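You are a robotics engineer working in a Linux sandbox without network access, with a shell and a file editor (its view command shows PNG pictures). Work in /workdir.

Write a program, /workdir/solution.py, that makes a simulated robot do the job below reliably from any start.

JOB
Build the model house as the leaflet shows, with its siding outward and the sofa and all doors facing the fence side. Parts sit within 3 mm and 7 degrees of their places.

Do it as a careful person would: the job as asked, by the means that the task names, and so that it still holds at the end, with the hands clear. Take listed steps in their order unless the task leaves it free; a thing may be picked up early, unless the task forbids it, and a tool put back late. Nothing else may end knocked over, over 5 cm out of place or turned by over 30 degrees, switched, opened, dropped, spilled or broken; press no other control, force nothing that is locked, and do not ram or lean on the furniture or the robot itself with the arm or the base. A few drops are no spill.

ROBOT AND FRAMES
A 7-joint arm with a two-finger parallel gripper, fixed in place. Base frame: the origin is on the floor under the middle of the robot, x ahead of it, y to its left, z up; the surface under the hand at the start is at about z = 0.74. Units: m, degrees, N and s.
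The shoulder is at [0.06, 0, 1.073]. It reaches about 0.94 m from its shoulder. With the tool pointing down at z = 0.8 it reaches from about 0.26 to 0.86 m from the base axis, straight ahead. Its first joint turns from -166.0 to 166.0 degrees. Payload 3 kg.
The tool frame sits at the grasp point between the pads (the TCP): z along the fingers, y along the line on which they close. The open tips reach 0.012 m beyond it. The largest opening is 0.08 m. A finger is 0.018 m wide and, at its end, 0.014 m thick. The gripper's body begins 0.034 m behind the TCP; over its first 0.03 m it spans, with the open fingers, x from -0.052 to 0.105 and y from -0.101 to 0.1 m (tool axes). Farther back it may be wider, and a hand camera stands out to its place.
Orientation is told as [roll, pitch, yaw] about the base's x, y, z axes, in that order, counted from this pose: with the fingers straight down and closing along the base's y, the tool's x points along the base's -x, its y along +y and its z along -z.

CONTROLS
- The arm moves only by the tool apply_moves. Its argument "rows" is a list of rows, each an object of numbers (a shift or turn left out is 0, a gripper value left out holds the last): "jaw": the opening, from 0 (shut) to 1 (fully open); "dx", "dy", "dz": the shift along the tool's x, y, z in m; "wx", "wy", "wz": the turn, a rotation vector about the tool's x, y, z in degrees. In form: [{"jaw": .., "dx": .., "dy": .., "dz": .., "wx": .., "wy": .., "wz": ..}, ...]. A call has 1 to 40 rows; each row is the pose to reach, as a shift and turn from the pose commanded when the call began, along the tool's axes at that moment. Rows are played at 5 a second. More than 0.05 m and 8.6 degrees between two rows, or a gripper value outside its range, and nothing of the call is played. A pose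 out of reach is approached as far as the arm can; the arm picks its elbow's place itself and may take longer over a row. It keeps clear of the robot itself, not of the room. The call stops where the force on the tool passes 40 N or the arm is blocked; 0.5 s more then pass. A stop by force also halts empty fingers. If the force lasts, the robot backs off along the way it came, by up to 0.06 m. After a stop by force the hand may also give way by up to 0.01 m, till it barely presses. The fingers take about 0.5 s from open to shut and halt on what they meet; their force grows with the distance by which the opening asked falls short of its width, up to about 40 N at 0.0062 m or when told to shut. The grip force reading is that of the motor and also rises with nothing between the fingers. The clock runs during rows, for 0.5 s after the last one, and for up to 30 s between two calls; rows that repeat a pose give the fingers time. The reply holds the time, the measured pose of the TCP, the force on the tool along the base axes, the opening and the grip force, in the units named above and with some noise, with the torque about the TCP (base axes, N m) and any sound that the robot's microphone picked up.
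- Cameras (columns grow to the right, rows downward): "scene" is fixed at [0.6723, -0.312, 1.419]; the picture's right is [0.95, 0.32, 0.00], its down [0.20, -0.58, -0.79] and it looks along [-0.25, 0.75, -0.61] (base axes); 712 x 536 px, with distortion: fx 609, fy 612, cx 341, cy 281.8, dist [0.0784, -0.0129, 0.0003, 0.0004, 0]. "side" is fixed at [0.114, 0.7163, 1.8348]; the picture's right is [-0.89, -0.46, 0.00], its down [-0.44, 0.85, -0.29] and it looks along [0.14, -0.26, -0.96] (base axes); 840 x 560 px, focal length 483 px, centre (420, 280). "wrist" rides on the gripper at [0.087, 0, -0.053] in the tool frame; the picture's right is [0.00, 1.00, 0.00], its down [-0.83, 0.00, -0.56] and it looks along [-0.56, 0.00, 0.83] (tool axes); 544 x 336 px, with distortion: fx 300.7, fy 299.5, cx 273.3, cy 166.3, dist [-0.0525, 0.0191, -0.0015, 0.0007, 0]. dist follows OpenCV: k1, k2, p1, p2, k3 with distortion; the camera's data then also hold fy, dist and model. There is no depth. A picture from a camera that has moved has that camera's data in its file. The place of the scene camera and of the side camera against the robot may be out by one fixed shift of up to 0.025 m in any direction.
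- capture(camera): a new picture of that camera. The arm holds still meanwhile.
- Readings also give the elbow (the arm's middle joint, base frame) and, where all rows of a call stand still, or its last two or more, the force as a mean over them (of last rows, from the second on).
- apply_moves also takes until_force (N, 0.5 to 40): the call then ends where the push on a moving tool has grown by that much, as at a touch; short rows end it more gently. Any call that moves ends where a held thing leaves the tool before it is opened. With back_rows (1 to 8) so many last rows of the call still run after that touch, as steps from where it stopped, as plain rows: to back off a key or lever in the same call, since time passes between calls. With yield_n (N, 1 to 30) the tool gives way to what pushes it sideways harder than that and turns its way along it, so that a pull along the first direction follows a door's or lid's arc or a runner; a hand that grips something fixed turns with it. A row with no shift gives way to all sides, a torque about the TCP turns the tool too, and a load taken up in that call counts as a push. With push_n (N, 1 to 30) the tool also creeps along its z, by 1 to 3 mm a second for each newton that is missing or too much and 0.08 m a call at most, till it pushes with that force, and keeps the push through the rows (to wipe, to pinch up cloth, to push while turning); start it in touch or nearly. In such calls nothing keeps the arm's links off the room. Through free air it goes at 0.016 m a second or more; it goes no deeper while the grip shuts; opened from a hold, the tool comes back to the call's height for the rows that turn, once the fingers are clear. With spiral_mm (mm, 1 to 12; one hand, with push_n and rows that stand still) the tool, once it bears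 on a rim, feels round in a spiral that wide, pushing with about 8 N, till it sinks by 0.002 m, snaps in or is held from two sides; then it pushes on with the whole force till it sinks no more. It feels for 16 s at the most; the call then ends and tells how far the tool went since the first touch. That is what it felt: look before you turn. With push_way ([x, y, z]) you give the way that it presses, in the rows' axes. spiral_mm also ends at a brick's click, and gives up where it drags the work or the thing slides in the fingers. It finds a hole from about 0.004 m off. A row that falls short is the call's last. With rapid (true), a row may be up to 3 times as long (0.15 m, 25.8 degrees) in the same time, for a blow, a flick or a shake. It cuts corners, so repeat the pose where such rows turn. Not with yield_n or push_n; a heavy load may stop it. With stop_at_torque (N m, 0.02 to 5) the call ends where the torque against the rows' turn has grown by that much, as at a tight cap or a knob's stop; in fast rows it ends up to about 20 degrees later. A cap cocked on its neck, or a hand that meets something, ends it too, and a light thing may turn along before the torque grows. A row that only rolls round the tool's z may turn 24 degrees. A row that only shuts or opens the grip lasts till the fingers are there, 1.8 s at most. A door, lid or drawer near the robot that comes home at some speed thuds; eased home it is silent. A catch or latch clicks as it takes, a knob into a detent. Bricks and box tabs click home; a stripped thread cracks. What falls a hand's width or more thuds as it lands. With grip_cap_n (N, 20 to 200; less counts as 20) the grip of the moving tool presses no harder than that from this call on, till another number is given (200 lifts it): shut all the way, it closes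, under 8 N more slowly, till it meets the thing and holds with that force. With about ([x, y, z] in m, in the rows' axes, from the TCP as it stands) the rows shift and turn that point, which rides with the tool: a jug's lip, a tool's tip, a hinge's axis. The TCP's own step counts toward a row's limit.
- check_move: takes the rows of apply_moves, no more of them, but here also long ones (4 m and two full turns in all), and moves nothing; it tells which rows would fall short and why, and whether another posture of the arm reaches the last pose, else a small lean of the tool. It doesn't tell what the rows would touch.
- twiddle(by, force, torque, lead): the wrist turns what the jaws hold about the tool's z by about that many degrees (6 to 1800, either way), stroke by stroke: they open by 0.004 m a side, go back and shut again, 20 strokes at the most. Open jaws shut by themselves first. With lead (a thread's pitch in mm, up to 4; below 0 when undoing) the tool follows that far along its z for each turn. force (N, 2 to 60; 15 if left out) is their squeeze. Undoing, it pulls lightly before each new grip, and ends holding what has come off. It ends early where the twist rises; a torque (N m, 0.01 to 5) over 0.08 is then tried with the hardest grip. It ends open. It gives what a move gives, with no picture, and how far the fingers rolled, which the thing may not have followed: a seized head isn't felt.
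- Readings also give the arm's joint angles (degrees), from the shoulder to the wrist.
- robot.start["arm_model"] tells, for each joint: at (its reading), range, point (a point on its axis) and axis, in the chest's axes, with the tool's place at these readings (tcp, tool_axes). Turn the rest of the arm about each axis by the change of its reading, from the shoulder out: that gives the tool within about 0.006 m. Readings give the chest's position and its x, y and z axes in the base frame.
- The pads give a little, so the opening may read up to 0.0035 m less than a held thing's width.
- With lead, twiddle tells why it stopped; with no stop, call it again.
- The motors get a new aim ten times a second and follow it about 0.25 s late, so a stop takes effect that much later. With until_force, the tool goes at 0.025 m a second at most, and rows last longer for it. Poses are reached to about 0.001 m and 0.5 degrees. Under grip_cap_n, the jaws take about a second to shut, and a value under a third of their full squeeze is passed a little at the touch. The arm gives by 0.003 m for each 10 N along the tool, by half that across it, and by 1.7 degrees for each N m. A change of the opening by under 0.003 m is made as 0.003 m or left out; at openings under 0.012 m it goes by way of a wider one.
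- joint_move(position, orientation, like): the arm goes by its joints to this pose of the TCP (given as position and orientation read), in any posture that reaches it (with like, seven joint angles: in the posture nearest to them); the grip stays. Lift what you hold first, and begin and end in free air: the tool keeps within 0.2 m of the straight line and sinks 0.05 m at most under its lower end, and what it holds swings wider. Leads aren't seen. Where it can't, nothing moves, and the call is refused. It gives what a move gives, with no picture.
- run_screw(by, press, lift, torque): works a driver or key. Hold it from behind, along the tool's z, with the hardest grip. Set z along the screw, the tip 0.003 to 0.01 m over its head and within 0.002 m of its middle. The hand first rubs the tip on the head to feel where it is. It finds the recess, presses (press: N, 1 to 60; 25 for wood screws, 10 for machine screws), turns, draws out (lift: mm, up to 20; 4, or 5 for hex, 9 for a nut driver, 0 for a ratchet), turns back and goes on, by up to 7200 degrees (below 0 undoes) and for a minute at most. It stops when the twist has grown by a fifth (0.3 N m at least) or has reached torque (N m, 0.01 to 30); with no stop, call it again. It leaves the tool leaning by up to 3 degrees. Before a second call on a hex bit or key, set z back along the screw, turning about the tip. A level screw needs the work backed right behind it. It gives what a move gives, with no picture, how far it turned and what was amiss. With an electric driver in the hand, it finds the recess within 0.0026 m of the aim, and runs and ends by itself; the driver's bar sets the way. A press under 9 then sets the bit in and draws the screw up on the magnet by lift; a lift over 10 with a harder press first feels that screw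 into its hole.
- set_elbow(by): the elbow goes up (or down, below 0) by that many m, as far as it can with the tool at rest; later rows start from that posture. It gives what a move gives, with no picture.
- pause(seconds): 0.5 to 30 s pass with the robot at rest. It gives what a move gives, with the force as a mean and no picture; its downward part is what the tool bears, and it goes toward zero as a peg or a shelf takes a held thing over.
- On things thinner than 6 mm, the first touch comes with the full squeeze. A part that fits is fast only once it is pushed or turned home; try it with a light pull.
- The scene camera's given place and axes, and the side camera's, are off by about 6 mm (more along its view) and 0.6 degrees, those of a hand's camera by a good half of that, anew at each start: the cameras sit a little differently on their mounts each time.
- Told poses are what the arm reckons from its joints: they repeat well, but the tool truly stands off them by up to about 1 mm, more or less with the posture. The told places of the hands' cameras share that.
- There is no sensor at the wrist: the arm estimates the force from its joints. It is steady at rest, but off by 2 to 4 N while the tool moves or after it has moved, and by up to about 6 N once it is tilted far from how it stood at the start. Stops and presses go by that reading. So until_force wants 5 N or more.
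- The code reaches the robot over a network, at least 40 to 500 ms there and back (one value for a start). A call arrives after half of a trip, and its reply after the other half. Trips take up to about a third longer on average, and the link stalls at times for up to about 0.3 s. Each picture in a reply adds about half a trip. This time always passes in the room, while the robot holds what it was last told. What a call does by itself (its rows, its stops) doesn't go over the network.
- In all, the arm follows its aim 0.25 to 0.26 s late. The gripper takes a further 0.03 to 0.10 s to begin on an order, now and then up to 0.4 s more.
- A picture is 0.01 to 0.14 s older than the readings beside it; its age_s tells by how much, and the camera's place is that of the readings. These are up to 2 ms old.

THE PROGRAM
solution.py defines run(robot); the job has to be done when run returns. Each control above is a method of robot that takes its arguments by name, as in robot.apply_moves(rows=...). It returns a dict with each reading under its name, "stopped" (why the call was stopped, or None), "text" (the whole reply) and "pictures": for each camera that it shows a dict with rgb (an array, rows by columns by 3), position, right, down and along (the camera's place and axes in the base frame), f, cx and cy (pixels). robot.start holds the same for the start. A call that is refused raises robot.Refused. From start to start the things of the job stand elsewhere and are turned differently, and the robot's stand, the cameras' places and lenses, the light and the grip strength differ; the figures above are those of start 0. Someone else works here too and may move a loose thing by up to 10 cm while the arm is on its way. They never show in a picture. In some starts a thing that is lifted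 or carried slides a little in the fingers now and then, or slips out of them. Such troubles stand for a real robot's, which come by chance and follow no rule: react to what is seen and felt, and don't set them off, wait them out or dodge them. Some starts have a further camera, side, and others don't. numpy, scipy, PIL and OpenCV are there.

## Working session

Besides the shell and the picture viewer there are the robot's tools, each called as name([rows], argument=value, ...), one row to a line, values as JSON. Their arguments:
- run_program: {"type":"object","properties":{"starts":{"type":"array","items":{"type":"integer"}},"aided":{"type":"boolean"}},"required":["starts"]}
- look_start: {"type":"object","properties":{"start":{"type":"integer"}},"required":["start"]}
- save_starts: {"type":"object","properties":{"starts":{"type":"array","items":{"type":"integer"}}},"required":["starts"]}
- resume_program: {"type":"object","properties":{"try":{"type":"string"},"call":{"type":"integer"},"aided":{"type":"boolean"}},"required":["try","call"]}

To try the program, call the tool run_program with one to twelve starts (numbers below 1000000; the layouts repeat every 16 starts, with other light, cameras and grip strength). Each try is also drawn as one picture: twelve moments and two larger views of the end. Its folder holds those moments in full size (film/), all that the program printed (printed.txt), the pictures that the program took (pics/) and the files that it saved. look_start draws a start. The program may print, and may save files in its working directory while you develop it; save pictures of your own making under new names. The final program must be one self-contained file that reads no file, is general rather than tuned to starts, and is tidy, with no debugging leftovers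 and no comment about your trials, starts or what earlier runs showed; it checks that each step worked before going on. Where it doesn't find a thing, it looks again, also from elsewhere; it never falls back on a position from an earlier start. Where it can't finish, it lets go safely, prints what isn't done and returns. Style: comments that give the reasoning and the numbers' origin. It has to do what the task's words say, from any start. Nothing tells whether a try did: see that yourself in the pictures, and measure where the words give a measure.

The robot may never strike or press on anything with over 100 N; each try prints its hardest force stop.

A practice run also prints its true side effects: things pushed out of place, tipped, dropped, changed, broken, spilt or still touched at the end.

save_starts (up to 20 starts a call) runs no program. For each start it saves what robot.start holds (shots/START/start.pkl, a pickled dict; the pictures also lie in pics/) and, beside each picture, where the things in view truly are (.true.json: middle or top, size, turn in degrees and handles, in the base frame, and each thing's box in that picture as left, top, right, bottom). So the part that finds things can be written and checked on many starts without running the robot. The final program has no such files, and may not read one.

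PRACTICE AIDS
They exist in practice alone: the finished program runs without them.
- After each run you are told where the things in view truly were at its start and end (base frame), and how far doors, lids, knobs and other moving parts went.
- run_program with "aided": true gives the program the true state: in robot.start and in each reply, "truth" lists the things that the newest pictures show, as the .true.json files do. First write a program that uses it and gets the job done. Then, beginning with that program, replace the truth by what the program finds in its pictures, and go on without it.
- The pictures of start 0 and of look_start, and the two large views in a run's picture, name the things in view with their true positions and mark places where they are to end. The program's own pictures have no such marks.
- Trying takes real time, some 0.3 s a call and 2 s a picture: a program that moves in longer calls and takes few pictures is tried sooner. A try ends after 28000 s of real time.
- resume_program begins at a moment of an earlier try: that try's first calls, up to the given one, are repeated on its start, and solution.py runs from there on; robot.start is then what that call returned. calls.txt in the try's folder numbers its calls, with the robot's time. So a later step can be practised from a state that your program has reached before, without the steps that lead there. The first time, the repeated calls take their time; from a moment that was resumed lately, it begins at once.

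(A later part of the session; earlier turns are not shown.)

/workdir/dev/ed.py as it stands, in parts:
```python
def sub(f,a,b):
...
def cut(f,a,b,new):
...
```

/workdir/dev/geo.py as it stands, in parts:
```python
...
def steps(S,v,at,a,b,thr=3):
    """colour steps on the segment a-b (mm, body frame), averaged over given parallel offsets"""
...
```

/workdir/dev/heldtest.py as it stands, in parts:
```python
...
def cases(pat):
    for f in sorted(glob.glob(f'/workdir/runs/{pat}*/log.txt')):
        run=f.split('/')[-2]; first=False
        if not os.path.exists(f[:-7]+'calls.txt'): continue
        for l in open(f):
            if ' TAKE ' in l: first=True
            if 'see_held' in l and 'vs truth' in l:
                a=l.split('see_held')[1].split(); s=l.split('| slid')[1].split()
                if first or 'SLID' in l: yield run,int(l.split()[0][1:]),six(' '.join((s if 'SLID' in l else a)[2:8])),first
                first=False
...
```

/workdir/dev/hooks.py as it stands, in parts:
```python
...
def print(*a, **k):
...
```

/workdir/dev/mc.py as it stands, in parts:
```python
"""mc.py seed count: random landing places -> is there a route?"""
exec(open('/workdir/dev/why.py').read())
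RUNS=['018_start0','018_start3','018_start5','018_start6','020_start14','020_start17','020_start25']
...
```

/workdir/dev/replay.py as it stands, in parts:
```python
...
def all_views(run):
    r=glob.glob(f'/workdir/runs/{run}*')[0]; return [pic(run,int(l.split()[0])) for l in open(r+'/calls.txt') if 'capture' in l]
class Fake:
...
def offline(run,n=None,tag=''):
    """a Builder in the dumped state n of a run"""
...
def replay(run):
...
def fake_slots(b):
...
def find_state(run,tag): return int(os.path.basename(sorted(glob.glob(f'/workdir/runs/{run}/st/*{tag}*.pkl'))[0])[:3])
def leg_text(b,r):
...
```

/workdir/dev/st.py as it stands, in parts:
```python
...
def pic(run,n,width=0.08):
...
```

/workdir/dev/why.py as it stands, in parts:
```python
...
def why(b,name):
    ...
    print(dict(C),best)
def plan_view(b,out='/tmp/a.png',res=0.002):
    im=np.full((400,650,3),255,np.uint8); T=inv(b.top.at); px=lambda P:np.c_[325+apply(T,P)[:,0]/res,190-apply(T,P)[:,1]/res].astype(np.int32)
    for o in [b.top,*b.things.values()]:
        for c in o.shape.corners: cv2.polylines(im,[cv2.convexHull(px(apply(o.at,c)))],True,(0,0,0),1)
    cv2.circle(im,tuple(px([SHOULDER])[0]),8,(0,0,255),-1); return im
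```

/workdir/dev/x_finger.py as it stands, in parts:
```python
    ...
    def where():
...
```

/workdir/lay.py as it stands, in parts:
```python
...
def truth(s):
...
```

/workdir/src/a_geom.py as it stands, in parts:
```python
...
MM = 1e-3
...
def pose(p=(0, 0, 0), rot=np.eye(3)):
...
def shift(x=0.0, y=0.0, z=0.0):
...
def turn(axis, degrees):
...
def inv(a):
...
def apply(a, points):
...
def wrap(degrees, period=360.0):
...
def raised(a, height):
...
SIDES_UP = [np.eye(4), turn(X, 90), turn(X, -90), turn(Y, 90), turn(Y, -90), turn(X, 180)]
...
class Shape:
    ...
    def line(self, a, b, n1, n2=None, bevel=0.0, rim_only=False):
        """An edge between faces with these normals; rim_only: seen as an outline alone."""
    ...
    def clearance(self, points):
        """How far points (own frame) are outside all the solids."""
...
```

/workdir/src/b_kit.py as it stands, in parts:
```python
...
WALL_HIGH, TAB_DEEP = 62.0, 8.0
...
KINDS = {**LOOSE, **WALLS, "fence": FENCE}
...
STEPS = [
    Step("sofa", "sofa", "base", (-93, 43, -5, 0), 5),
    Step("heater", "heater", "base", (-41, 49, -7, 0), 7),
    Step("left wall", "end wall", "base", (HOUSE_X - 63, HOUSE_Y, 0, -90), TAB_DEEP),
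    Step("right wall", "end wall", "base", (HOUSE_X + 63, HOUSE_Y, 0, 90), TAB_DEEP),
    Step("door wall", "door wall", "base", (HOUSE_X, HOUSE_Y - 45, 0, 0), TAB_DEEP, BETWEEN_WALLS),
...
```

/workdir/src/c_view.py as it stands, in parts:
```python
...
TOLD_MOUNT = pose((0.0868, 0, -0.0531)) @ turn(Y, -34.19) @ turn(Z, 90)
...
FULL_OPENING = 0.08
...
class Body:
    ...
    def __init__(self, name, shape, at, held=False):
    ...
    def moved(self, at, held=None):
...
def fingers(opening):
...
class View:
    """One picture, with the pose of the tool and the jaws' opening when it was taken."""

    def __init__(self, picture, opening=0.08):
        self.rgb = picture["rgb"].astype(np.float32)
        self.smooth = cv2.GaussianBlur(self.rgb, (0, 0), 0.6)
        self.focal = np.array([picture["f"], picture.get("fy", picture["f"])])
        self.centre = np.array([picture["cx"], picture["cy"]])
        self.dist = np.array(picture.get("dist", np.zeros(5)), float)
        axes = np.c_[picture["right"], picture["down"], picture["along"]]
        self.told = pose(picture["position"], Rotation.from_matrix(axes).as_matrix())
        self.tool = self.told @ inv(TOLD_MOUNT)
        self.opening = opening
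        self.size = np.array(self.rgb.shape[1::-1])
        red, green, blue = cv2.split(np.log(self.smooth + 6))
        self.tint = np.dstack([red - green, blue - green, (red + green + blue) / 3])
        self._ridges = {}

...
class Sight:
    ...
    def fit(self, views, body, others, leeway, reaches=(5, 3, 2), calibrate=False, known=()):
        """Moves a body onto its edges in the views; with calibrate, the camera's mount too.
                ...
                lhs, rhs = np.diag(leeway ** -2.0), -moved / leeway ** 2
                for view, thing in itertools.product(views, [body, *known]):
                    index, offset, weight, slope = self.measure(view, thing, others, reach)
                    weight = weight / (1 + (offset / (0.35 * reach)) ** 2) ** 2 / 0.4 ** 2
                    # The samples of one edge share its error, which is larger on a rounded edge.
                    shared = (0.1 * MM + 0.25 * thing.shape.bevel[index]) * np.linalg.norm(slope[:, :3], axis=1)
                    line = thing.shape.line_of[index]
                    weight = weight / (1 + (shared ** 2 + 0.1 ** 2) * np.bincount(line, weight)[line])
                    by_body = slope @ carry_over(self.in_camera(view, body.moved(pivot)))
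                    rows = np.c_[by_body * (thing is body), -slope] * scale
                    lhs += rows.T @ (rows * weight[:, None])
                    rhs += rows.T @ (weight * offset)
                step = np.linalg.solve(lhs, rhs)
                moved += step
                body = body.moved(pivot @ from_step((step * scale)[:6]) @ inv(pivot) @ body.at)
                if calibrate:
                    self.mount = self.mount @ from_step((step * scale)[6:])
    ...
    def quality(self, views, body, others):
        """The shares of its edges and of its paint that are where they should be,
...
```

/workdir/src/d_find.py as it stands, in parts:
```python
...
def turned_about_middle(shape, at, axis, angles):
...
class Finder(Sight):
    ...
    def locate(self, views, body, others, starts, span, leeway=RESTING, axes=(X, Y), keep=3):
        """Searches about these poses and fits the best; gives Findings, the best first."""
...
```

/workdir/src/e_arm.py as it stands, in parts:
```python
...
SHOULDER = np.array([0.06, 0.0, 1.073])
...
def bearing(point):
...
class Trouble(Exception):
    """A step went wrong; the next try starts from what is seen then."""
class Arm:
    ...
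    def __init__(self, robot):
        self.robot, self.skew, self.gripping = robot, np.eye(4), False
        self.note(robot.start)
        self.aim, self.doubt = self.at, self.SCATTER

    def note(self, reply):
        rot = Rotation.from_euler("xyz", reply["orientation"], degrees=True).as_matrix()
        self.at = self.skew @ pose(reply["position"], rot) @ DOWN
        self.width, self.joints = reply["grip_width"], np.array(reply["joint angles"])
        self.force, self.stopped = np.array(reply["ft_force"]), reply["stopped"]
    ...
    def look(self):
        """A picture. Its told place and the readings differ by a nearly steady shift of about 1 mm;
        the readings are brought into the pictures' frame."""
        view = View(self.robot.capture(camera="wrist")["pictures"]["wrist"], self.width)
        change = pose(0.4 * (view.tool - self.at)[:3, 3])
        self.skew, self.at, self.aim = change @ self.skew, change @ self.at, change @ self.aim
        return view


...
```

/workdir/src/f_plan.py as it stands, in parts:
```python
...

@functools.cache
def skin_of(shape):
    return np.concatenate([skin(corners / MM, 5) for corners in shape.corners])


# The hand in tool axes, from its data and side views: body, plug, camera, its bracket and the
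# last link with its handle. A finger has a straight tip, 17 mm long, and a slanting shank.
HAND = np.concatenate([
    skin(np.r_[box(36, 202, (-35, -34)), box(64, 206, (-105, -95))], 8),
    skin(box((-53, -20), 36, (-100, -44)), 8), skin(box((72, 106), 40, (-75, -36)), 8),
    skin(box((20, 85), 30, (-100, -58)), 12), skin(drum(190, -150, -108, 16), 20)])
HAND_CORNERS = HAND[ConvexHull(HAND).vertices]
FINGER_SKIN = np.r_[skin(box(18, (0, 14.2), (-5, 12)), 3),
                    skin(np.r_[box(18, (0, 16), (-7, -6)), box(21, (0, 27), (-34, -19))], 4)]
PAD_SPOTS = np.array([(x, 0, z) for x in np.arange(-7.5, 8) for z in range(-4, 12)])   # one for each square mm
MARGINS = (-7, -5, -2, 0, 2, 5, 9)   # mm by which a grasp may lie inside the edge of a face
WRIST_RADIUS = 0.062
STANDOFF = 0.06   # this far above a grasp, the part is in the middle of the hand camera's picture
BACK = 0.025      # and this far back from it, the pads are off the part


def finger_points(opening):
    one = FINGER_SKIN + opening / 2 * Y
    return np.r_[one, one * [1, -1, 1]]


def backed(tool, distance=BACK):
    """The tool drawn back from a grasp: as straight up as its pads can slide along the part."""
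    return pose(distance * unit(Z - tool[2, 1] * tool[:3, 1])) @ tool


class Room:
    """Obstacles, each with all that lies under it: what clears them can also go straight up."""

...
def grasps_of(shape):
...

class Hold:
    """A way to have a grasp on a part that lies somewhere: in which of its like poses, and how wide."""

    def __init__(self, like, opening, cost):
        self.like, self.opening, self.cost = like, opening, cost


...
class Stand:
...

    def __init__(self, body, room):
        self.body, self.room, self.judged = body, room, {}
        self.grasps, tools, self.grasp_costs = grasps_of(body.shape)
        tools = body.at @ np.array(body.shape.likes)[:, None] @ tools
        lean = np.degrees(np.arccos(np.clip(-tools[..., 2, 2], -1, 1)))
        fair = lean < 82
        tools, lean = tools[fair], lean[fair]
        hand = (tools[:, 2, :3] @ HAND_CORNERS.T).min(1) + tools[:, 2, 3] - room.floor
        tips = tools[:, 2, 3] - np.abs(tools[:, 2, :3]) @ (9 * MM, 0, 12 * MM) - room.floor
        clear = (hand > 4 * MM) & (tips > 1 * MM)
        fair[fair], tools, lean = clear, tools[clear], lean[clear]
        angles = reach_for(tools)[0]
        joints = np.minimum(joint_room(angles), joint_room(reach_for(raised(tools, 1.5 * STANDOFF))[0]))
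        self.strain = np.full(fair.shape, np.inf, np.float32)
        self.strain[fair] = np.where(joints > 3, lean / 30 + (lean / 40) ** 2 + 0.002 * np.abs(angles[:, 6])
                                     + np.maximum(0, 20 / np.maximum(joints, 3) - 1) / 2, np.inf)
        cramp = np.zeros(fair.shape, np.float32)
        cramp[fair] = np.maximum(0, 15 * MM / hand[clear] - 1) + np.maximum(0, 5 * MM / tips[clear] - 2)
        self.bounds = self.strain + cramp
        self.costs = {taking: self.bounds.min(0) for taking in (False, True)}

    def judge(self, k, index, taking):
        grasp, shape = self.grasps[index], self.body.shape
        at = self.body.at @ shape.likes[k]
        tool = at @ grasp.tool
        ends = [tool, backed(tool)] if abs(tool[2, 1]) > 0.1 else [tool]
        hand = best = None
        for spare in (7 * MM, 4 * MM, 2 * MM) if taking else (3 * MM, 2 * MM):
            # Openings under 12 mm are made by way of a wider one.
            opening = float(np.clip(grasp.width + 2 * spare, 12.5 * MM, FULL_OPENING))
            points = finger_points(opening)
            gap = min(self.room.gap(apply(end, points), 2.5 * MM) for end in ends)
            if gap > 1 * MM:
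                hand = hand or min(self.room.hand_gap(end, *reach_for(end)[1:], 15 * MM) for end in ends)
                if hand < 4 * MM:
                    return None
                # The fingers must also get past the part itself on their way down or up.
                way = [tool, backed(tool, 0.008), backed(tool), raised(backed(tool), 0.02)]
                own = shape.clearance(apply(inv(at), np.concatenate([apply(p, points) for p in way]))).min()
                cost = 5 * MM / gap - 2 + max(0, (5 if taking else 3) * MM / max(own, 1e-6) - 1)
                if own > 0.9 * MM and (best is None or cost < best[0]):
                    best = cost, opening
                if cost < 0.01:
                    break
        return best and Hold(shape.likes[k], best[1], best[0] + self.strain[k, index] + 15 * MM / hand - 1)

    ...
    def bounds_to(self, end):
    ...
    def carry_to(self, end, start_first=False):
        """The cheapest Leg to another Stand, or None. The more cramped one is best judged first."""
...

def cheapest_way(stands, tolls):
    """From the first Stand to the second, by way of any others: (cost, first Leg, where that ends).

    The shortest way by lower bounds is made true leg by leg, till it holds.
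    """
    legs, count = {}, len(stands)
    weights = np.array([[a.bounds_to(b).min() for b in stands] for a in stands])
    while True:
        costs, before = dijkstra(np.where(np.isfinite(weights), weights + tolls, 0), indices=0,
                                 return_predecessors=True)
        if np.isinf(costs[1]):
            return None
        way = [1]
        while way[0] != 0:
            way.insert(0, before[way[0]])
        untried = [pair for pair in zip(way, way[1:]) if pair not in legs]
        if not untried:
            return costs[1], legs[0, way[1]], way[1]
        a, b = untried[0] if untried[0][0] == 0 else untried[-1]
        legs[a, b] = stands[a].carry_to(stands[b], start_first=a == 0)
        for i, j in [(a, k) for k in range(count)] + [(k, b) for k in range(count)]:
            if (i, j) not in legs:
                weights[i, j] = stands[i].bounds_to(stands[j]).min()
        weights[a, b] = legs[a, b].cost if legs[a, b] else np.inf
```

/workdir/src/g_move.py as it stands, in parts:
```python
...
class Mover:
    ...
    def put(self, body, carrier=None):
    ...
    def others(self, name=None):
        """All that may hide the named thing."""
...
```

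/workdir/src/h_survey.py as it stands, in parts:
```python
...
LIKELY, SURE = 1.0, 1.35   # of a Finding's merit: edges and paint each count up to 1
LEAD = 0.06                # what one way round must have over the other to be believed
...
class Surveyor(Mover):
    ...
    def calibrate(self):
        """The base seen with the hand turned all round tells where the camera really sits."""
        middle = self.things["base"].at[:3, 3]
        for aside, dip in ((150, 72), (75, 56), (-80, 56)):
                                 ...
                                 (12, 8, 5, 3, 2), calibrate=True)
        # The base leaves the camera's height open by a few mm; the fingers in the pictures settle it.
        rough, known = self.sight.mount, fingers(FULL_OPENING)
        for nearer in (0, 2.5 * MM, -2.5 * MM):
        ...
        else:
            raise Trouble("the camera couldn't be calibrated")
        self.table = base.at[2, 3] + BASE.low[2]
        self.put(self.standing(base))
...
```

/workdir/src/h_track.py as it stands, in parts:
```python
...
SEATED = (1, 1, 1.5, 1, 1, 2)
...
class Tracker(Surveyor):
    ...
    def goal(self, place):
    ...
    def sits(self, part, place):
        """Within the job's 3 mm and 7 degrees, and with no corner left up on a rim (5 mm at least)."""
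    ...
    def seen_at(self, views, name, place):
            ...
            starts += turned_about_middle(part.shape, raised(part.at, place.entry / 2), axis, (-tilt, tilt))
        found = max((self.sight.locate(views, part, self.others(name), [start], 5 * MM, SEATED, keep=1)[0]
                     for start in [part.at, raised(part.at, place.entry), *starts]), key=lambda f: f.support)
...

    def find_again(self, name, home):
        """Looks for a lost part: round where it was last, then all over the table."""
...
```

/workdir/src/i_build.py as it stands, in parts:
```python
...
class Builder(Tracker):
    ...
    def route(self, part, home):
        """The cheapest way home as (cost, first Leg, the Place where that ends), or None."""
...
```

```bash
cd /workdir && cat dev/x_resume.py && cat > /tmp/e.py <<'E'
from dev.ed import *
sub('src/c_view.py','''    def __init__(self, picture, opening=0.08):
''','''    def __init__(self, picture, opening=FULL_OPENING, told_ahead=0.0):
''')
sub('src/c_view.py','''self.tool = self.told @ inv(TOLD_MOUNT)''','''self.tool = self.told @ shift(z=-told_ahead) @ inv(TOLD_MOUNT)''')
sub('src/c_view.py','''                    by_body = slope @''','''                    # What rides with the camera is free of the errors in the arm's own reckoning.
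                    weight = weight * (1 if thing is body else 4)
                    by_body = slope @''')
sub('src/e_arm.py','''        self.aim, self.doubt = self.at, self.SCATTER

    def note''','''        self.aim, self.doubt = self.at, self.SCATTER
        # The camera's told place agrees with the readings in height, unless it is off along its view.
        first = View(robot.start["pictures"]["wrist"])
        self.told_ahead = (first.tool - self.at)[2, 3] / first.told[2, 2]

    def note''')
sub('src/e_arm.py','''["wrist"], self.width)''','''["wrist"], self.width, self.told_ahead)''')
cut('src/h_survey.py','''        rough, known = self.sight.mount''','''        self.table = base.at''','''        rough, known, fits = self.sight.mount, fingers(FULL_OPENING), []
        for nearer in (0, 2.5 * MM, -2.5 * MM):
            self.sight.mount = shift(z=nearer) @ rough
            body, _ = self.sight.fit(self.views, base, self.others("base"), (3, 3, 3, 0.2, 0.2, 1), (10, 6, 4, 2),
                                     calibrate=True, known=known)
            edges = np.mean([self.sight.quality(self.views, b, self.others(b.name))[0] for b in [body, *known]])
            fits.append((edges, body, self.sight.mount))
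        edges, base, self.sight.mount = max(fits, key=lambda fit: fit[0])
        if edges < 0.5:
            raise Trouble("the camera couldn't be calibrated")
''')
E
cat dev/ed.py; PYTHONPATH=. python /tmp/e.py; sed -n '/def calibrate/,/def find_table/p' src/h_survey.py
```

```text
def _restore(b):
    d = _STATE; dec = lambda x: x and Body(x[0], _SHAPES[x[1]], x[2], x[3])
    b.things = {x[0]: dec(x) for x in d['things']}; b.carriers = d['carriers']; b.held = dec(d['held']); b.sight.mount = d['mount']; b.sight.table_tint = d['white']
    b.table = d['table']; b.used = dict(d['built']); b.arm.gripping = bool(b.held); b.arm.aim = d['aim']; b.arm.skew = d['skew']; b.arm.at = d['skew'] @ b.arm.at; b.unknown = TALLEST['loose part']; b.views = []
    b.top = Body('table', TABLE_TOP, d['top']); b.lost = {x[0]: dec(x) for x in d['lost']}; b.done = [s for s in STEPS if s.name in d['done']]
    b.slots = [(Place('rack', (*s, 0, y), 8), l) for (s, y), l in zip(itertools.product(RACK_FENCE_SLOTS + RACK_WALL_SLOTS, (0, 180)), d['slots'])]
    if 'old' in d: b.lost[d['old'][0]] = Body(d['old'][0], _SHAPES[d['old'][1]], d['result'])
    return b
Surveyor.survey = _restore
_insist = Builder.insist
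Builder.insist = lambda s, step: 1 if step in s.done else _insist(s, step)
def sub(f,a,b):
    f='/workdir/'+f; s=open(f).read(); assert s.count(a)==1,(f,a,s.count(a)); open(f,'w').write(s.replace(a,b))
def cut(f,a,b,new):
    f='/workdir/'+f; s=open(f).read(); i=s.index(a); j=s.index(b,i) if b else len(s); open(f,'w').write(s[:i]+new+s[j:])
    def calibrate(self):
        """The base seen with the hand turned all round tells where the camera really sits."""
        middle = self.things["base"].at[:3, 3]
        for aside, dip in ((150, 72), (75, 56), (-80, 56)):
            self.add_view(middle, 0.3, dip, bearing(middle) + aside * np.array([1, 0.85, 0.7]))
        base, _ = self.sight.fit(self.views, self.things["base"], self.others("base"), (10, 10, 10, 0.3, 0.3, 3),
                                 (12, 8, 5, 3, 2), calibrate=True)
        # The base leaves the camera's height open by a few mm; the fingers in the pictures settle it.
        rough, known, fits = self.sight.mount, fingers(FULL_OPENING), []
        for nearer in (0, 2.5 * MM, -2.5 * MM):
            self.sight.mount = shift(z=nearer) @ rough
            body, _ = self.sight.fit(self.views, base, self.others("base"), (3, 3, 3, 0.2, 0.2, 1), (10, 6, 4, 2),
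                                     calibrate=True, known=known)
            edges = np.mean([self.sight.quality(self.views, b, self.others(b.name))[0] for b in [body, *known]])
            fits.append((edges, body, self.sight.mount))
        edges, base, self.sight.mount = max(fits, key=lambda fit: fit[0])
        if edges < 0.5:
            raise Trouble("the camera couldn't be calibrated")
        self.table = base.at[2, 3] + BASE.low[2]
        self.put(self.standing(base))
        self.put(self.sight.fit(self.views, self.standing(self.things["leaflet"]), self.others("leaflet"),
                                RESTING, (8, 5, 3))[0])

    def find_table(self):
```

```bash
cd /workdir && cat > /tmp/f29.py <<'E'
exec(open('/workdir/dev/why.py').read())
run='022_start29'
b=offline(run,find_state(run,'do_right_fence'),'do_right'); fake_slots(b)
for n in ('fence 1','fence 2'):
    why(b,n); print(leg_text(b,b.route(b.things[n],STEPS[-2].place)), np.linalg.norm(b.things[n].at[:3,3]-SHOULDER))
p=b.things['fence 1']; b.put(p.moved(b.goal(STEPS[-2].place))); why(b,'fence 1')
b.put(p)
cv2.imwrite('/tmp/a.png',plan_view(b))
E
python /tmp/f29.py
```

```text
grasps 20212 pass cheap 802
{'fingers:fence 2': 738, 'fingers:rack': 64} {'fingers:fence 2': np.float64(-0.8), 'fingers:rack': np.float64(-4.4)}
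NO WAY 0.8843958828693842
grasps 20212 pass cheap 798
{'fingers:fence 1': 730, 'fingers:rack': 68} {'fingers:fence 1': np.float64(-1.2), 'fingers:rack': np.float64(-4.4)}
NO WAY 0.8656605373235194
grasps 20212 pass cheap 3572
{'hand:garage roof': 103, 'hand:house roof': 823, 'ok': 147, 'hand:base': 19, 'fingers:base': 372, 'hand:chimney': 36} {'hand:garage roof': np.float64(3.8), 'hand:house roof': np.float64(3.6), 'ok': 20.0, 'hand:base': np.float64(-5.3), 'fingers:base': np.float64(0.6), 'hand:chimney': np.float64(3.1)}
```

View /tmp/a.png

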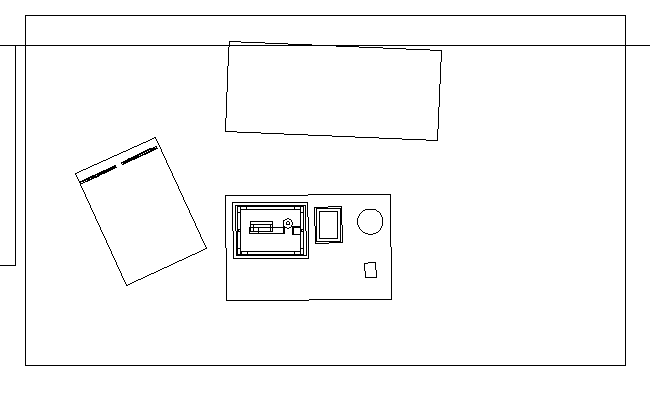

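```bash
cd /workdir && cat lay.py | head -30; cat > /tmp/d.py <<'E'
exec(open('/workdir/dev/replay.py').read())
for k in list(range(16))+[41,100,109,110]:
    T=lay.truth(k); base=[t for t in T if t['name']=='garden base'][0]
    out=[]
    for t in T:
        r=np.hypot(t['centre'][0]-.06,t['centre'][1])
        if r>0.73 or r<0.27: out.append('%s %.3f (%d)'%(t['name'].split()[-2 if 'panel' in t['name'] else -1],r,abs(wrap(t['yaw']+90-bearing(t['centre']),180))))
    print(k,np.round(base['centre'][:2],3),base['yaw'],len(T),out)
E
python /tmp/d.py
```

```text
import json,numpy as np,cv2,pickle
def truth(s):
    out={}
    for cam in ['side','scene','wrist']:
        try: t=json.load(open(f'shots/{s}/pics/000_{cam}.true.json'))['things']
        except FileNotFoundError: continue
        for a in t: out[(a['name'],tuple(a['centre']))]=a
    return list(out.values())
if __name__=='__main__':
  tiles=[]
  for s in range(16):
    T=truth(s)
    im=np.full((450,450,3),255,np.uint8)
    P=lambda x,y:(int(225-(y-0.25)*300),int(350-x*300))
    for r in (0.26,0.86): cv2.circle(im,P(0,0),int(r*300),(200,200,200))
    print('start',s,len(T))
    for a in T:
        c=np.array(a['centre'][:2]);y=np.radians(a['yaw']);R=np.array([[np.cos(y),-np.sin(y)],[np.sin(y),np.cos(y)]])
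        pts=np.array([P(*(c+R@(np.array(a['size'][:2])/2*k))) for k in [(1,1),(1,-1),(-1,-1),(-1,1)]])
        cv2.polylines(im,[pts],True,(0,0,0))
        cv2.putText(im,a['name'].replace('model ','')[:5],P(*c),0,0.3,(0,0,255))
        if s<2 or a['name']=='garden base': print('  ',a['name'],a['centre'],a['size'],a['yaw'],a['foot_top_z'],'r=%.2f'%np.hypot(*c))
    rs=[np.hypot(*a['centre'][:2]) for a in T]; print('   r',min(rs),max(rs))
    cv2.putText(im,str(s),(10,30),0,1,(255,0,0),2)
    tiles.append(im)
  cv2.imwrite('/tmp/lay.png',np.vstack([np.hstack(tiles[i*4:i*4+4]) for i in range(4)]))
0 [0.279 0.522] -49.0 16 ['fence 0.802 (50)', 'fence 0.734 (46)', 'floor 0.790 (30)']
1 [0.348 0.436] -47.0 16 ['fence 0.767 (25)', 'fence 0.733 (19)', 'floor 0.765 (62)']
2 [0.275 0.456] -55.0 16 ['fence 0.786 (39)', 'fence 0.733 (33)', 'roof 0.773 (87)']
3 [0.333 0.487] -46.0 16 ['wall 0.749 (49)', 'wall 0.779 (46)', 'fence 0.859 (45)', 'fence 0.797 (41)', 'floor 0.823 (15)']
4 [0.369 0.486] -44.0 16 ['fence 0.795 (25)', 'fence 0.762 (18)']
5 [ 0.557 -0.172] -136.0 16 ['fence 0.801 (33)', 'fence 0.754 (28)', 'heater 0.261 (58)', 'chimney 0.227 (13)']
6 [0.56  0.282] 89.0 16 ['wall 0.749 (56)', 'wall 0.774 (53)', 'fence 0.852 (51)', 'fence 0.784 (47)']
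7 [0.356 0.479] -44.0 16 ['fence 0.759 (50)']
8 [0.292 0.506] -45.0 16 ['fence 0.752 (42)', 'doghouse 0.776 (43)']
9 [0.5   0.178] 94.0 16 ['fence 0.806 (36)', 'fence 0.756 (31)', 'heater 0.237 (46)', 'chimney 0.267 (63)']
10 [0.487 0.083] -77.0 16 ['heater 0.225 (47)']
11 [0.559 0.143] -84.0 16 ['wall 0.742 (25)', 'fence 0.823 (26)', 'fence 0.787 (20)', 'floor 0.743 (14)', 'doghouse 0.767 (0)']
12 [0.272 0.536] -47.0 16 ['wall 0.740 (71)', 'wall 0.756 (68)', 'wall 0.774 (65)', 'fence 0.845 (62)', 'fence 0.767 (58)']
13 [0.305 0.425] -45.0 16 ['wall 0.747 (13)', 'fence 0.825 (15)', 'fence 0.805 (9)']
14 [0.522 0.267] -89.0 16 ['wall 0.753 (75)', 'wall 0.766 (71)', 'wall 0.781 (68)', 'wall 0.742 (78)', 'fence 0.849 (65)', 'fence 0.769 (62)']
15 [0.345 0.455] -49.0 16 ['fence 0.777 (27)', 'fence 0.739 (21)', 'garage 0.767 (61)']
41 [0.5   0.178] 94.0 16 ['fence 0.806 (36)', 'fence 0.756 (31)', 'heater 0.237 (46)', 'chimney 0.267 (63)']
100 [0.369 0.486] -44.0 16 ['fence 0.795 (25)', 'fence 0.762 (18)']
109 [0.305 0.425] -45.0 16 ['wall 0.747 (13)', 'fence 0.825 (15)', 'fence 0.805 (9)']
110 [0.522 0.267] -89.0 16 ['wall 0.753 (75)', 'wall 0.766 (71)', 'wall 0.781 (68)', 'wall 0.742 (78)', 'fence 0.849 (65)', 'fence 0.769 (62)']
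```

```bash
cd /workdir && cat > /tmp/seen.py <<'E'
exec(open('/workdir/dev/replay.py').read())
for run in sys.argv[1:]:
    r=f'/workdir/runs/{run}'; caps=[int(l.split()[0]) for l in open(r+'/calls.txt') if 'capture' in l]; log=open(r+'/log.txt').read().split('\n')
    W={int(l.split()[0]):float(l.split(']')[-3].split()[0]) if 0 else None for l in open(r+'/calls.log')}
    for f in sorted(glob.glob(r+'/st/*placed.pkl')):
        n=int(os.path.basename(f)[:3] if os.path.basename(f)[3]=='_' else os.path.basename(f)[:4]); line=[l for l in log if l.startswith(f'[{n} ') and 'PLACED' in l][0]
        name=line.split('PLACED ')[1].split(' e0')[0]
        b=offline(run,n,'placed'); steps=[s for s in STEPS if b.used.get(s.name)==name]
        if not steps or b.carriers[name] in (None,'rack'): continue
        place=steps[0].place; k=caps.index(n); views=[pic(run,caps[k-1],0.05),pic(run,n)]
        for v in views: v.opening=0.08
        part,starts=b.things[name],[]
        for axis, long in zip(part.at[:3, :2].T, (part.shape.high - part.shape.low)[1::-1]):
            tilt = min(10, np.degrees(place.entry / long)); starts += turned_about_middle(part.shape, raised(part.at, place.entry / 2), axis, (-tilt, tilt))
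        F=[b.sight.locate(views, part, b.others(name), [start], 5 * MM, SEATED, keep=1)[0] for start in [part.at, raised(part.at, place.entry), *starts]]
        F.append(b.sight.judge(views,b.sight.fit(views,part,b.others(name),SEATED,(4,2))[0],b.others(name)))
        good=[f for f in F if b.sits(f.body,place)]; bad=[f for f in F if not b.sits(f.body,place)]
        T=lambda G:('s%4.0f e%.2f p%.2f'%(lambda f:(f.support,f.edges,f.paint))(max(G,key=lambda f:f.support))) if G else '-'
        print(run[4:],'%-12s'%steps[0].name,'NOT' if 'NOT' in line else '   ','plain',T(F[-1:]),'| in',T(good),'| out',T(bad))
E
python /tmp/seen.py 022_start28 022_start31 022_start29 022_start34 020_start17 2>&1 | sort -k2,3 | grep -v Warn | cut -c6-
```

```text
17 attic floor      plain s 219 e0.57 p0.85 | in s 219 e0.57 p0.85 | out s 186 e0.52 p0.86
28 attic floor      plain s 313 e0.67 p0.83 | in s 313 e0.67 p0.83 | out s 250 e0.59 p0.82
29 attic floor      plain s 380 e0.78 p0.86 | in s 380 e0.78 p0.86 | out -
31 attic floor      plain s 285 e0.64 p0.86 | in s 287 e0.64 p0.86 | out s 238 e0.58 p0.86
34 attic floor      plain s 392 e0.77 p0.85 | in s 392 e0.77 p0.85 | out s 201 e0.54 p0.85
17 chimney          plain s  52 e0.65 p0.66 | in s  52 e0.65 p0.66 | out s  30 e0.48 p0.52
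28 chimney          plain s  66 e0.74 p0.63 | in s  66 e0.74 p0.63 | out s  11 e0.35 p0.50
29 chimney          plain s  69 e0.79 p0.56 | in s  69 e0.79 p0.56 | out s  28 e0.49 p0.48
31 chimney          plain s  57 e0.69 p0.57 | in s  57 e0.69 p0.57 | out s  13 e0.37 p0.46
34 chimney          plain s  65 e0.73 p0.65 | in s  65 e0.73 p0.65 | out s  30 e0.48 p0.48
17 doghouse         plain s  95 e0.81 p0.60 | in s  95 e0.81 p0.60 | out s  40 e0.54 p0.56
28 doghouse         plain s  90 e0.85 p0.46 | in s  90 e0.85 p0.46 | out s  56 e0.66 p0.48
29 doghouse         plain s  85 e0.78 p0.54 | in s  85 e0.78 p0.54 | out s  60 e0.64 p0.53
31 doghouse         plain s  96 e0.82 p0.60 | in s  96 e0.82 p0.60 | out s  43 e0.56 p0.55
34 doghouse         plain s  96 e0.82 p0.55 | in s  96 e0.82 p0.55 | out s  44 e0.57 p0.53
17 door wall        plain s 234 e0.91 p0.81 | in s 242 e0.87 p0.81 | out s 121 e0.55 p0.70
28 door wall        plain s 224 e0.87 p0.80 | in s 229 e0.83 p0.81 | out s 126 e0.56 p0.70
29 door wall        plain s 233 e0.91 p0.84 | in s 254 e0.89 p0.84 | out s 150 e0.62 p0.74
31 door wall        plain s 227 e0.85 p0.83 | in s 227 e0.85 p0.83 | out s 141 e0.57 p0.67
34 door wall        plain s 258 e0.87 p0.82 | in s 258 e0.87 p0.82 | out s 163 e0.67 p0.78
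17 garage           plain s 323 e0.88 p0.69 | in s 323 e0.88 p0.69 | out s 156 e0.57 p0.64
28 garage           plain s 323 e0.92 p0.58 | in s 324 e0.92 p0.58 | out s 165 e0.61 p0.54
29 garage           plain s 252 e0.79 p0.56 | in s 265 e0.81 p0.54 | out s 170 e0.62 p0.55
31 garage           plain s 313 e0.88 p0.72 | in s 313 e0.88 p0.72 | out s 118 e0.50 p0.67
34 garage           plain s 324 e0.91 p0.70 | in s 325 e0.91 p0.70 | out s 160 e0.59 p0.68
17 garage roof      plain s 166 e0.74 p0.73 | in s 166 e0.74 p0.73 | out s  64 e0.47 p0.73
28 garage roof      plain s 144 e0.68 p0.81 | in s 145 e0.68 p0.81 | out s  73 e0.49 p0.81
29 garage roof      plain s 190 e0.83 p0.80 | in s 190 e0.83 p0.80 | out s  63 e0.47 p0.80
31 garage roof      plain s 149 e0.69 p0.81 | in s 149 e0.69 p0.81 | out s  77 e0.50 p0.81
34 garage roof      plain s 202 e0.84 p0.77 | in s 202 e0.84 p0.77 | out s  85 e0.52 p0.77
17 heater           plain s  45 e0.68 p0.49 | in s  45 e0.68 p0.49 | out s  29 e0.53 p0.54
28 heater           plain s  40 e0.63 p0.45 | in s  40 e0.63 p0.45 | out s  31 e0.53 p0.51
29 heater           plain s  59 e0.76 p0.53 | in s  59 e0.76 p0.53 | out s  29 e0.51 p0.47
31 heater           plain s  43 e0.65 p0.48 | in s  43 e0.65 p0.48 | out s  29 e0.53 p0.54
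34 heater           plain s  59 e0.80 p0.50 | in s  59 e0.80 p0.50 | out s  48 e0.69 p0.48
17 house roof       plain s 284 e0.71 p0.79 | in s 284 e0.71 p0.79 | out s 115 e0.47 p0.78
28 house roof       plain s 289 e0.72 p0.80 | in s 289 e0.72 p0.80 | out s  94 e0.44 p0.79
29 house roof       plain s 280 e0.71 p0.80 | in s 280 e0.71 p0.80 | out s  75 e0.40 p0.79
31 house roof       plain s 255 e0.68 p0.82 | in s 255 e0.68 p0.82 | out s  94 e0.44 p0.82
34 house roof       plain s 292 e0.75 p0.79 | in s 292 e0.75 p0.79 | out s 102 e0.45 p0.78
17 left fence       plain s 176 e0.77 p0.68 | in s 195 e0.77 p0.67 | out s 124 e0.51 p0.58
28 left fence       plain s 216 e0.77 p0.67 | in s 216 e0.77 p0.67 | out s 162 e0.66 p0.64
31 left fence       plain s 214 e0.73 p0.76 | in s 227 e0.74 p0.76 | out s 143 e0.52 p0.64
34 left fence       plain s 237 e0.80 p0.66 | in s 237 e0.80 p0.66 | out s 182 e0.62 p0.53
17 left wall        plain s 162 e0.86 p0.70 | in s 162 e0.86 p0.70 | out s  96 e0.58 p0.64
28 left wall        plain s 153 e0.81 p0.65 | in s 153 e0.81 p0.65 | out s 104 e0.59 p0.56
29 left wall        plain s 170 e0.82 p0.65 | in s 172 e0.82 p0.65 | out s 105 e0.60 p0.55
31 left wall        plain s 122 e0.80 p0.72 | in s 122 e0.80 p0.72 | out s 105 e0.60 p0.63
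34 left wall        plain s 169 e0.80 p0.75 | in s 171 e0.81 p0.75 | out s 126 e0.68 p0.73
17 pool             plain s 197 e0.89 p0.87 | in s 197 e0.89 p0.87 | out s 119 e0.65 p0.87
28 pool             plain s 202 e0.87 p0.90 | in s 202 e0.87 p0.90 | out s 119 e0.63 p0.92
29 pool             plain s 202 e0.90 p0.88 | in s 202 e0.90 p0.88 | out s 105 e0.60 p0.89
31 pool             plain s 194 e0.87 p0.88 | in s 194 e0.87 p0.88 | out s  94 e0.56 p0.89
34 pool             plain s 204 e0.89 p0.89 | in s 204 e0.89 p0.89 | out s 124 e0.65 p0.90
17 right fence      plain s 239 e0.78 p0.73 | in s 251 e0.79 p0.73 | out s 147 e0.53 p0.59
28 right fence      plain s 220 e0.73 p0.64 | in s 221 e0.74 p0.64 | out s 168 e0.56 p0.52
31 right fence      plain s 241 e0.77 p0.75 | in s 259 e0.78 p0.75 | out s 140 e0.52 p0.62
34 right fence      plain s 274 e0.87 p0.71 | in s 274 e0.87 p0.71 | out s 176 e0.59 p0.54
17 right wall       plain s 151 e0.76 p0.79 | in s 151 e0.76 p0.79 | out s 128 e0.65 p0.76
28 right wall       plain s 162 e0.78 p0.73 | in s 162 e0.78 p0.74 | out s 126 e0.63 p0.71
29 right wall       plain s 199 e0.85 p0.83 | in s 199 e0.85 p0.83 | out s 126 e0.64 p0.64
31 right wall       plain s 113 e0.70 p0.80 | in s 114 e0.70 p0.80 | out s  67 e0.49 p0.77
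34 right wall       plain s 127 e0.74 p0.77 | in s 127 e0.74 p0.77 | out s 117 e0.61 p0.53
17 sofa             plain s 110 e0.75 p0.71 | in s 110 e0.75 p0.71 | out s  71 e0.59 p0.71
28 sofa             plain s 106 e0.69 p0.68 | in s 106 e0.69 p0.68 | out s 106 e0.70 p0.65
29 sofa             plain s 134 e0.84 p0.65 | in s 134 e0.84 p0.65 | out s 128 e0.80 p0.58
31 sofa             plain s 116 e0.74 p0.68 | in s 116 e0.74 p0.68 | out s 104 e0.70 p0.65
34 sofa             plain s 129 e0.80 p0.66 | in s 129 e0.80 p0.66 | out s 109 e0.73 p0.62
17 window wall      plain s 222 e0.85 p0.80 | in s 252 e0.85 p0.79 | out s 102 e0.51 p0.69
28 window wall  NOT plain s 104 e0.65 p0.82 | in s 104 e0.65 p0.82 | out s 108 e0.59 p0.68
29 window wall      plain s 151 e0.83 p0.82 | in s 151 e0.83 p0.82 | out s 107 e0.60 p0.68
31 window wall  NOT plain s  97 e0.67 p0.83 | in s  97 e0.67 p0.83 | out s 110 e0.61 p0.70
34 window wall      plain s 204 e0.90 p0.79 | in s 244 e0.87 p0.79 | out s 139 e0.59 p0.70
```

```bash
cd /workdir && cat > /tmp/e.py <<'E'
from dev.ed import *
cut('src/h_track.py','''        found = max((self.sight.locate(views, part''','''    def find_again''','''        found = [self.sight.locate(views, part, self.others(name), [start], 5 * MM, SEATED, keep=1)[0]
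                 for start in [part.at, raised(part.at, place.entry), *starts]]
        # It was felt to go in, which settles a near tie.
        best = max(found, key=lambda f: f.merit + LEAD / 2 * self.sits(f.body, place))
        return best.merit > 0.9 * LIKELY and self.sits(best.body, place)

''')
cut('src/f_plan.py','''@functools.cache
def rests_of''','''class Hold:''','''@functools.cache
def rests_of(shape):
    """The ways to leave a part over a spot of the table: (pose, pose that it settles in, how unwelcome).

    A squat part may also be let go with a lean, from which it falls upright.
    """
    hulls = [ConvexHull(corners) for corners in shape.corners]
    centre = np.average([(h.min_bound + h.max_bound) / 2 for h in hulls], 0, [h.volume for h in hulls])

    def lying(rot):
        points = apply(rot, shape.hull - centre)
        return shift(z=-points[:, 2].min()) @ rot @ pose(-centre)

    def height(rot):
        return apply(lying(rot), centre)[2]

    out, upright = [], lying(np.eye(4))
    for side in SIDES_UP:
        points = apply(lying(side), shape.hull)
        foot = points[points[:, 2] < 2 * MM, :2]
        tipping = np.degrees(np.arctan2(min(foot.max(0).min(), -foot.min(0).max()), height(side)))
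        if tipping > 2.5:
            out.append((lying(side), lying(side), 1.5 + 10 / tipping))
    for axis in (X, -X, Y, -Y):
        # It falls back as long as leaning it further would still raise its centre of weight.
        tipping = next(a for a in range(1, 180) if height(turn(axis, a + 1)) < height(turn(axis, a)))
        for lean in sorted({10, 20, tipping - 25, tipping - 7}):
            if 10 <= lean < tipping - 5:
                out.append((lying(turn(axis, lean)), upright, 1.5 + 10 / (tipping - lean) + lean / 10))
    return out


''')
sub('src/f_plan.py','''    def __init__(self, body, room):
        self.body, self.room, self.judged = body, room, {}
        self.grasps, tools, self.grasp_costs = grasps_of(body.shape)
        tools = body.at @ np.array(body.shape.likes)[:, None] @ tools
''','''    def __init__(self, body, room, in_slot=False):
        self.body, self.room, self.judged = body, room, {}
        self.grasps, tools, self.grasp_costs = grasps_of(body.shape)
        # The play of a slot lets the jaws take a part 5 degrees aslant, which gains 2 cm of reach.
        slants = [shift(z=-TAB_DEEP / 2 * MM) @ turn(X, a) @ shift(z=TAB_DEEP / 2 * MM) for a in (-5, 5) if in_slot]
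        self.likes = [slant @ like for slant in [np.eye(4), *slants] for like in body.shape.likes]
        tools = body.at @ np.array(self.likes)[:, None] @ tools
''')
sub('src/f_plan.py','''        cramp = np.zeros(fair.shape, np.float32)
''','''        self.strain[len(body.shape.likes):] += 2
        cramp = np.zeros(fair.shape, np.float32)
''')
sub('src/f_plan.py','''        at = self.body.at @ shape.likes[k]
        tool = at @ grasp.tool
''','''        tool = self.body.at @ self.likes[k] @ grasp.tool
''')
sub('src/f_plan.py','''own = shape.clearance(apply(inv(at), np.concatenate([apply(p, points) for p in way]))).min()''','''own = shape.clearance(np.concatenate([apply(inv(self.body.at) @ p, points) for p in way])).min()''')
sub('src/f_plan.py','Hold(shape.likes[k], best[1]','Hold(self.likes[k], best[1]')
cut('src/f_plan.py','def cheapest_way',None,'''def cheapest_way(stops, tolls):
    """From the first stop to the second, by way of any others: (cost, first Leg, where that ends).

    A stop is the Stand in which the part is left, and the one in which it is taken again.
    The shortest way by lower bounds is made true leg by leg, till it holds.
    """
    ends, starts = zip(*stops)
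    bounds = {start: [start.bounds_to(end).min() for end in ends] for start in set(starts)}
    weights, legs = np.array([bounds[start] for start in starts]), {}
    while True:
        costs, before = dijkstra(np.where(np.isfinite(weights), weights + tolls, 0), indices=0,
                                 return_predecessors=True)
        if np.isinf(costs[1]):
            return None
        way = [1]
        while way[0] != 0:
            way.insert(0, before[way[0]])
        untried = [pair for pair in zip(way, way[1:]) if pair not in legs]
        if not untried:
            return costs[1], legs[0, way[1]], way[1]
        a, b = untried[0] if untried[0][0] == 0 else untried[-1]
        legs[a, b] = starts[a].carry_to(ends[b], start_first=a == 0)
        for i, j in [(a, k) for k in range(len(stops))] + [(k, b) for k in range(len(stops))]:
            if (i, j) not in legs:
                weights[i, j] = starts[i].bounds_to(ends[j]).min()
        weights[a, b] = legs[a, b].cost if legs[a, b] else np.inf
''')
E
PYTHONPATH=. python /tmp/e.py; cat > /tmp/r.py <<'E'
exec(open('/workdir/dev/why.py').read())
for n,s in KINDS.items():
    print(n,len(grasps_of(s)[0]),[ (('%d'%np.degrees(np.arccos(np.clip(r[2,2],-1,1))))+('' if np.allclose(r,e) else 'f'),round(c,1)) for r,e,c in rests_of(s)])
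E
python /tmp/r.py | sed 's/np.float64//g'
```

```text
house roof 490 [('0', (1.6)), ('90', (2.1)), ('90', (2.1)), ('180', (2.5)), ('10f', 2.7), ('19f', 3.7), ('43f', 6.2), ('61f', 9.0), ('10f', 2.7), ('19f', 3.7), ('43f', 6.2), ('61f', 9.0), ('10f', 2.7), ('19f', 3.7), ('48f', 6.7), ('66f', 9.5), ('10f', 2.7), ('19f', 3.7), ('48f', 6.7), ('66f', 9.5)]
attic floor 1222 [('0', (1.6)), ('90', (4.6)), ('90', (4.6)), ('180', (2.1)), ('10f', 2.6), ('19f', 3.7), ('59f', 7.8), ('77f', 10.6), ('10f', 2.6), ('19f', 3.7), ('59f', 7.8), ('77f', 10.6), ('10f', 2.6), ('19f', 3.7), ('61f', 8.0), ('79f', 10.8), ('10f', 2.6), ('19f', 3.7), ('61f', 8.0), ('79f', 10.8)]
garage 7156 [('0', (1.7)), ('90', (1.8)), ('90', (1.8)), ('90', (1.7)), ('90', (1.7)), ('180', (1.7)), ('10f', 2.7), ('19f', 3.8), ('30f', 5.0), ('49f', 7.8), ('10f', 2.7), ('19f', 3.8), ('30f', 5.0), ('49f', 7.8), ('10f', 2.8), ('19f', 3.9), ('21f', 4.1), ('40f', 6.9), ('10f', 2.8), ('19f', 3.9), ('21f', 4.1), ('40f', 6.9)]
garage roof 6636 [('0', (1.7)), ('90', (5.0)), ('90', (5.0)), ('90', (4.1)), ('90', (4.1)), ('180', (1.6)), ('10f', 2.6), ('19f', 3.6), ('62f', 8.1), ('80f', 10.9), ('10f', 2.6), ('19f', 3.6), ('62f', 8.1), ('80f', 10.9), ('10f', 2.6), ('19f', 3.7), ('61f', 8.0), ('79f', 10.8), ('10f', 2.6), ('19f', 3.7), ('61f', 8.0), ('79f', 10.8)]
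pool 3048 [('0', (1.6)), ('90', (2.0)), ('90', (2.0)), ('90', (2.0)), ('90', (2.0)), ('180', (1.6)), ('10f', 2.7), ('19f', 3.7), ('43f', 6.2), ('61f', 9.0), ('10f', 2.7), ('19f', 3.7), ('43f', 6.2), ('61f', 9.0), ('10f', 2.7), ('19f', 3.7), ('43f', 6.2), ('61f', 9.0), ('10f', 2.7), ('19f', 3.7), ('43f', 6.2), ('61f', 9.0)]
sofa 7162 [('0', (1.7)), ('90', (1.7)), ('90', (1.7)), ('90', (2.0)), ('90', (2.0)), ('10f', 2.8), ('19f', 3.9), ('22f', 4.2), ('41f', 7.0), ('10f', 2.8), ('15f', 3.5), ('19f', 4.0), ('34f', 6.3), ('10f', 2.7), ('19f', 3.7), ('41f', 6.0), ('59f', 8.8), ('10f', 2.7), ('19f', 3.7), ('41f', 6.0), ('59f', 8.8)]
doghouse 8684 [('0', (1.8)), ('90', (1.8)), ('90', (1.8)), ('90', (1.9)), ('90', (1.9)), ('10f', 2.8), ('18f', 3.7), ('19f', 3.9), ('36f', 6.5), ('10f', 2.8), ('18f', 3.7), ('19f', 3.9), ('36f', 6.5), ('10f', 2.9), ('10f', 3.0), ('19f', 4.1), ('29f', 5.8), ('10f', 2.9), ('10f', 3.0), ('19f', 4.1), ('29f', 5.8)]
chimney 5848 [('0', (2.1)), ('90', (1.7)), ('90', (1.7)), ('90', (1.7)), ('90', (1.7)), ('180', (1.9)), ('10f', 3.9), ('10f', 3.9), ('10f', 3.9), ('10f', 3.9)]
heater 6366 [('0', (1.9)), ('90', (1.8)), ('90', (1.8)), ('90', (1.8)), ('90', (1.8)), ('180', (3.0)), ('10f', 3.3), ('15f', 4.5), ('10f', 3.3), ('15f', 4.5), ('10f', 3.3), ('15f', 4.5), ('10f', 3.3), ('15f', 4.5)]
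end wall 5782 [('0', (3.6)), ('90', (1.6)), ('90', (1.6)), ('90', (4.3)), ('90', (4.3)), ('180', (4.4)), ('10f', 2.7), ('19f', 3.8), ('35f', 5.4), ('52f', 8.2), ('10f', 2.7), ('19f', 3.8), ('35f', 5.4), ('52f', 8.2)]
door wall 5842 [('0', (3.6)), ('90', (1.6)), ('90', (1.6)), ('90', (5.0)), ('90', (5.0)), ('180', (3.5)), ('10f', 2.7), ('19f', 3.7), ('40f', 5.9), ('58f', 8.7), ('10f', 2.7), ('19f', 3.7), ('40f', 5.9), ('58f', 8.7)]
window wall 5842 [('0', (3.6)), ('90', (1.6)), ('90', (1.6)), ('90', (5.0)), ('90', (5.0)), ('180', (3.5)), ('10f', 2.7), ('19f', 3.7), ('40f', 5.9), ('58f', 8.7), ('10f', 2.7), ('19f', 3.7), ('40f', 5.9), ('58f', 8.7)]
fence 10106 [('0', (2.9)), ('90', (1.6)), ('90', (1.6)), ('90', (4.5)), ('90', (4.5)), ('180', (2.9)), ('10f', 2.7), ('19f', 3.7), ('50f', 6.9), ('68f', 9.7), ('10f', 2.7), ('19f', 3.7), ('50f', 6.9), ('68f', 9.7)]
```

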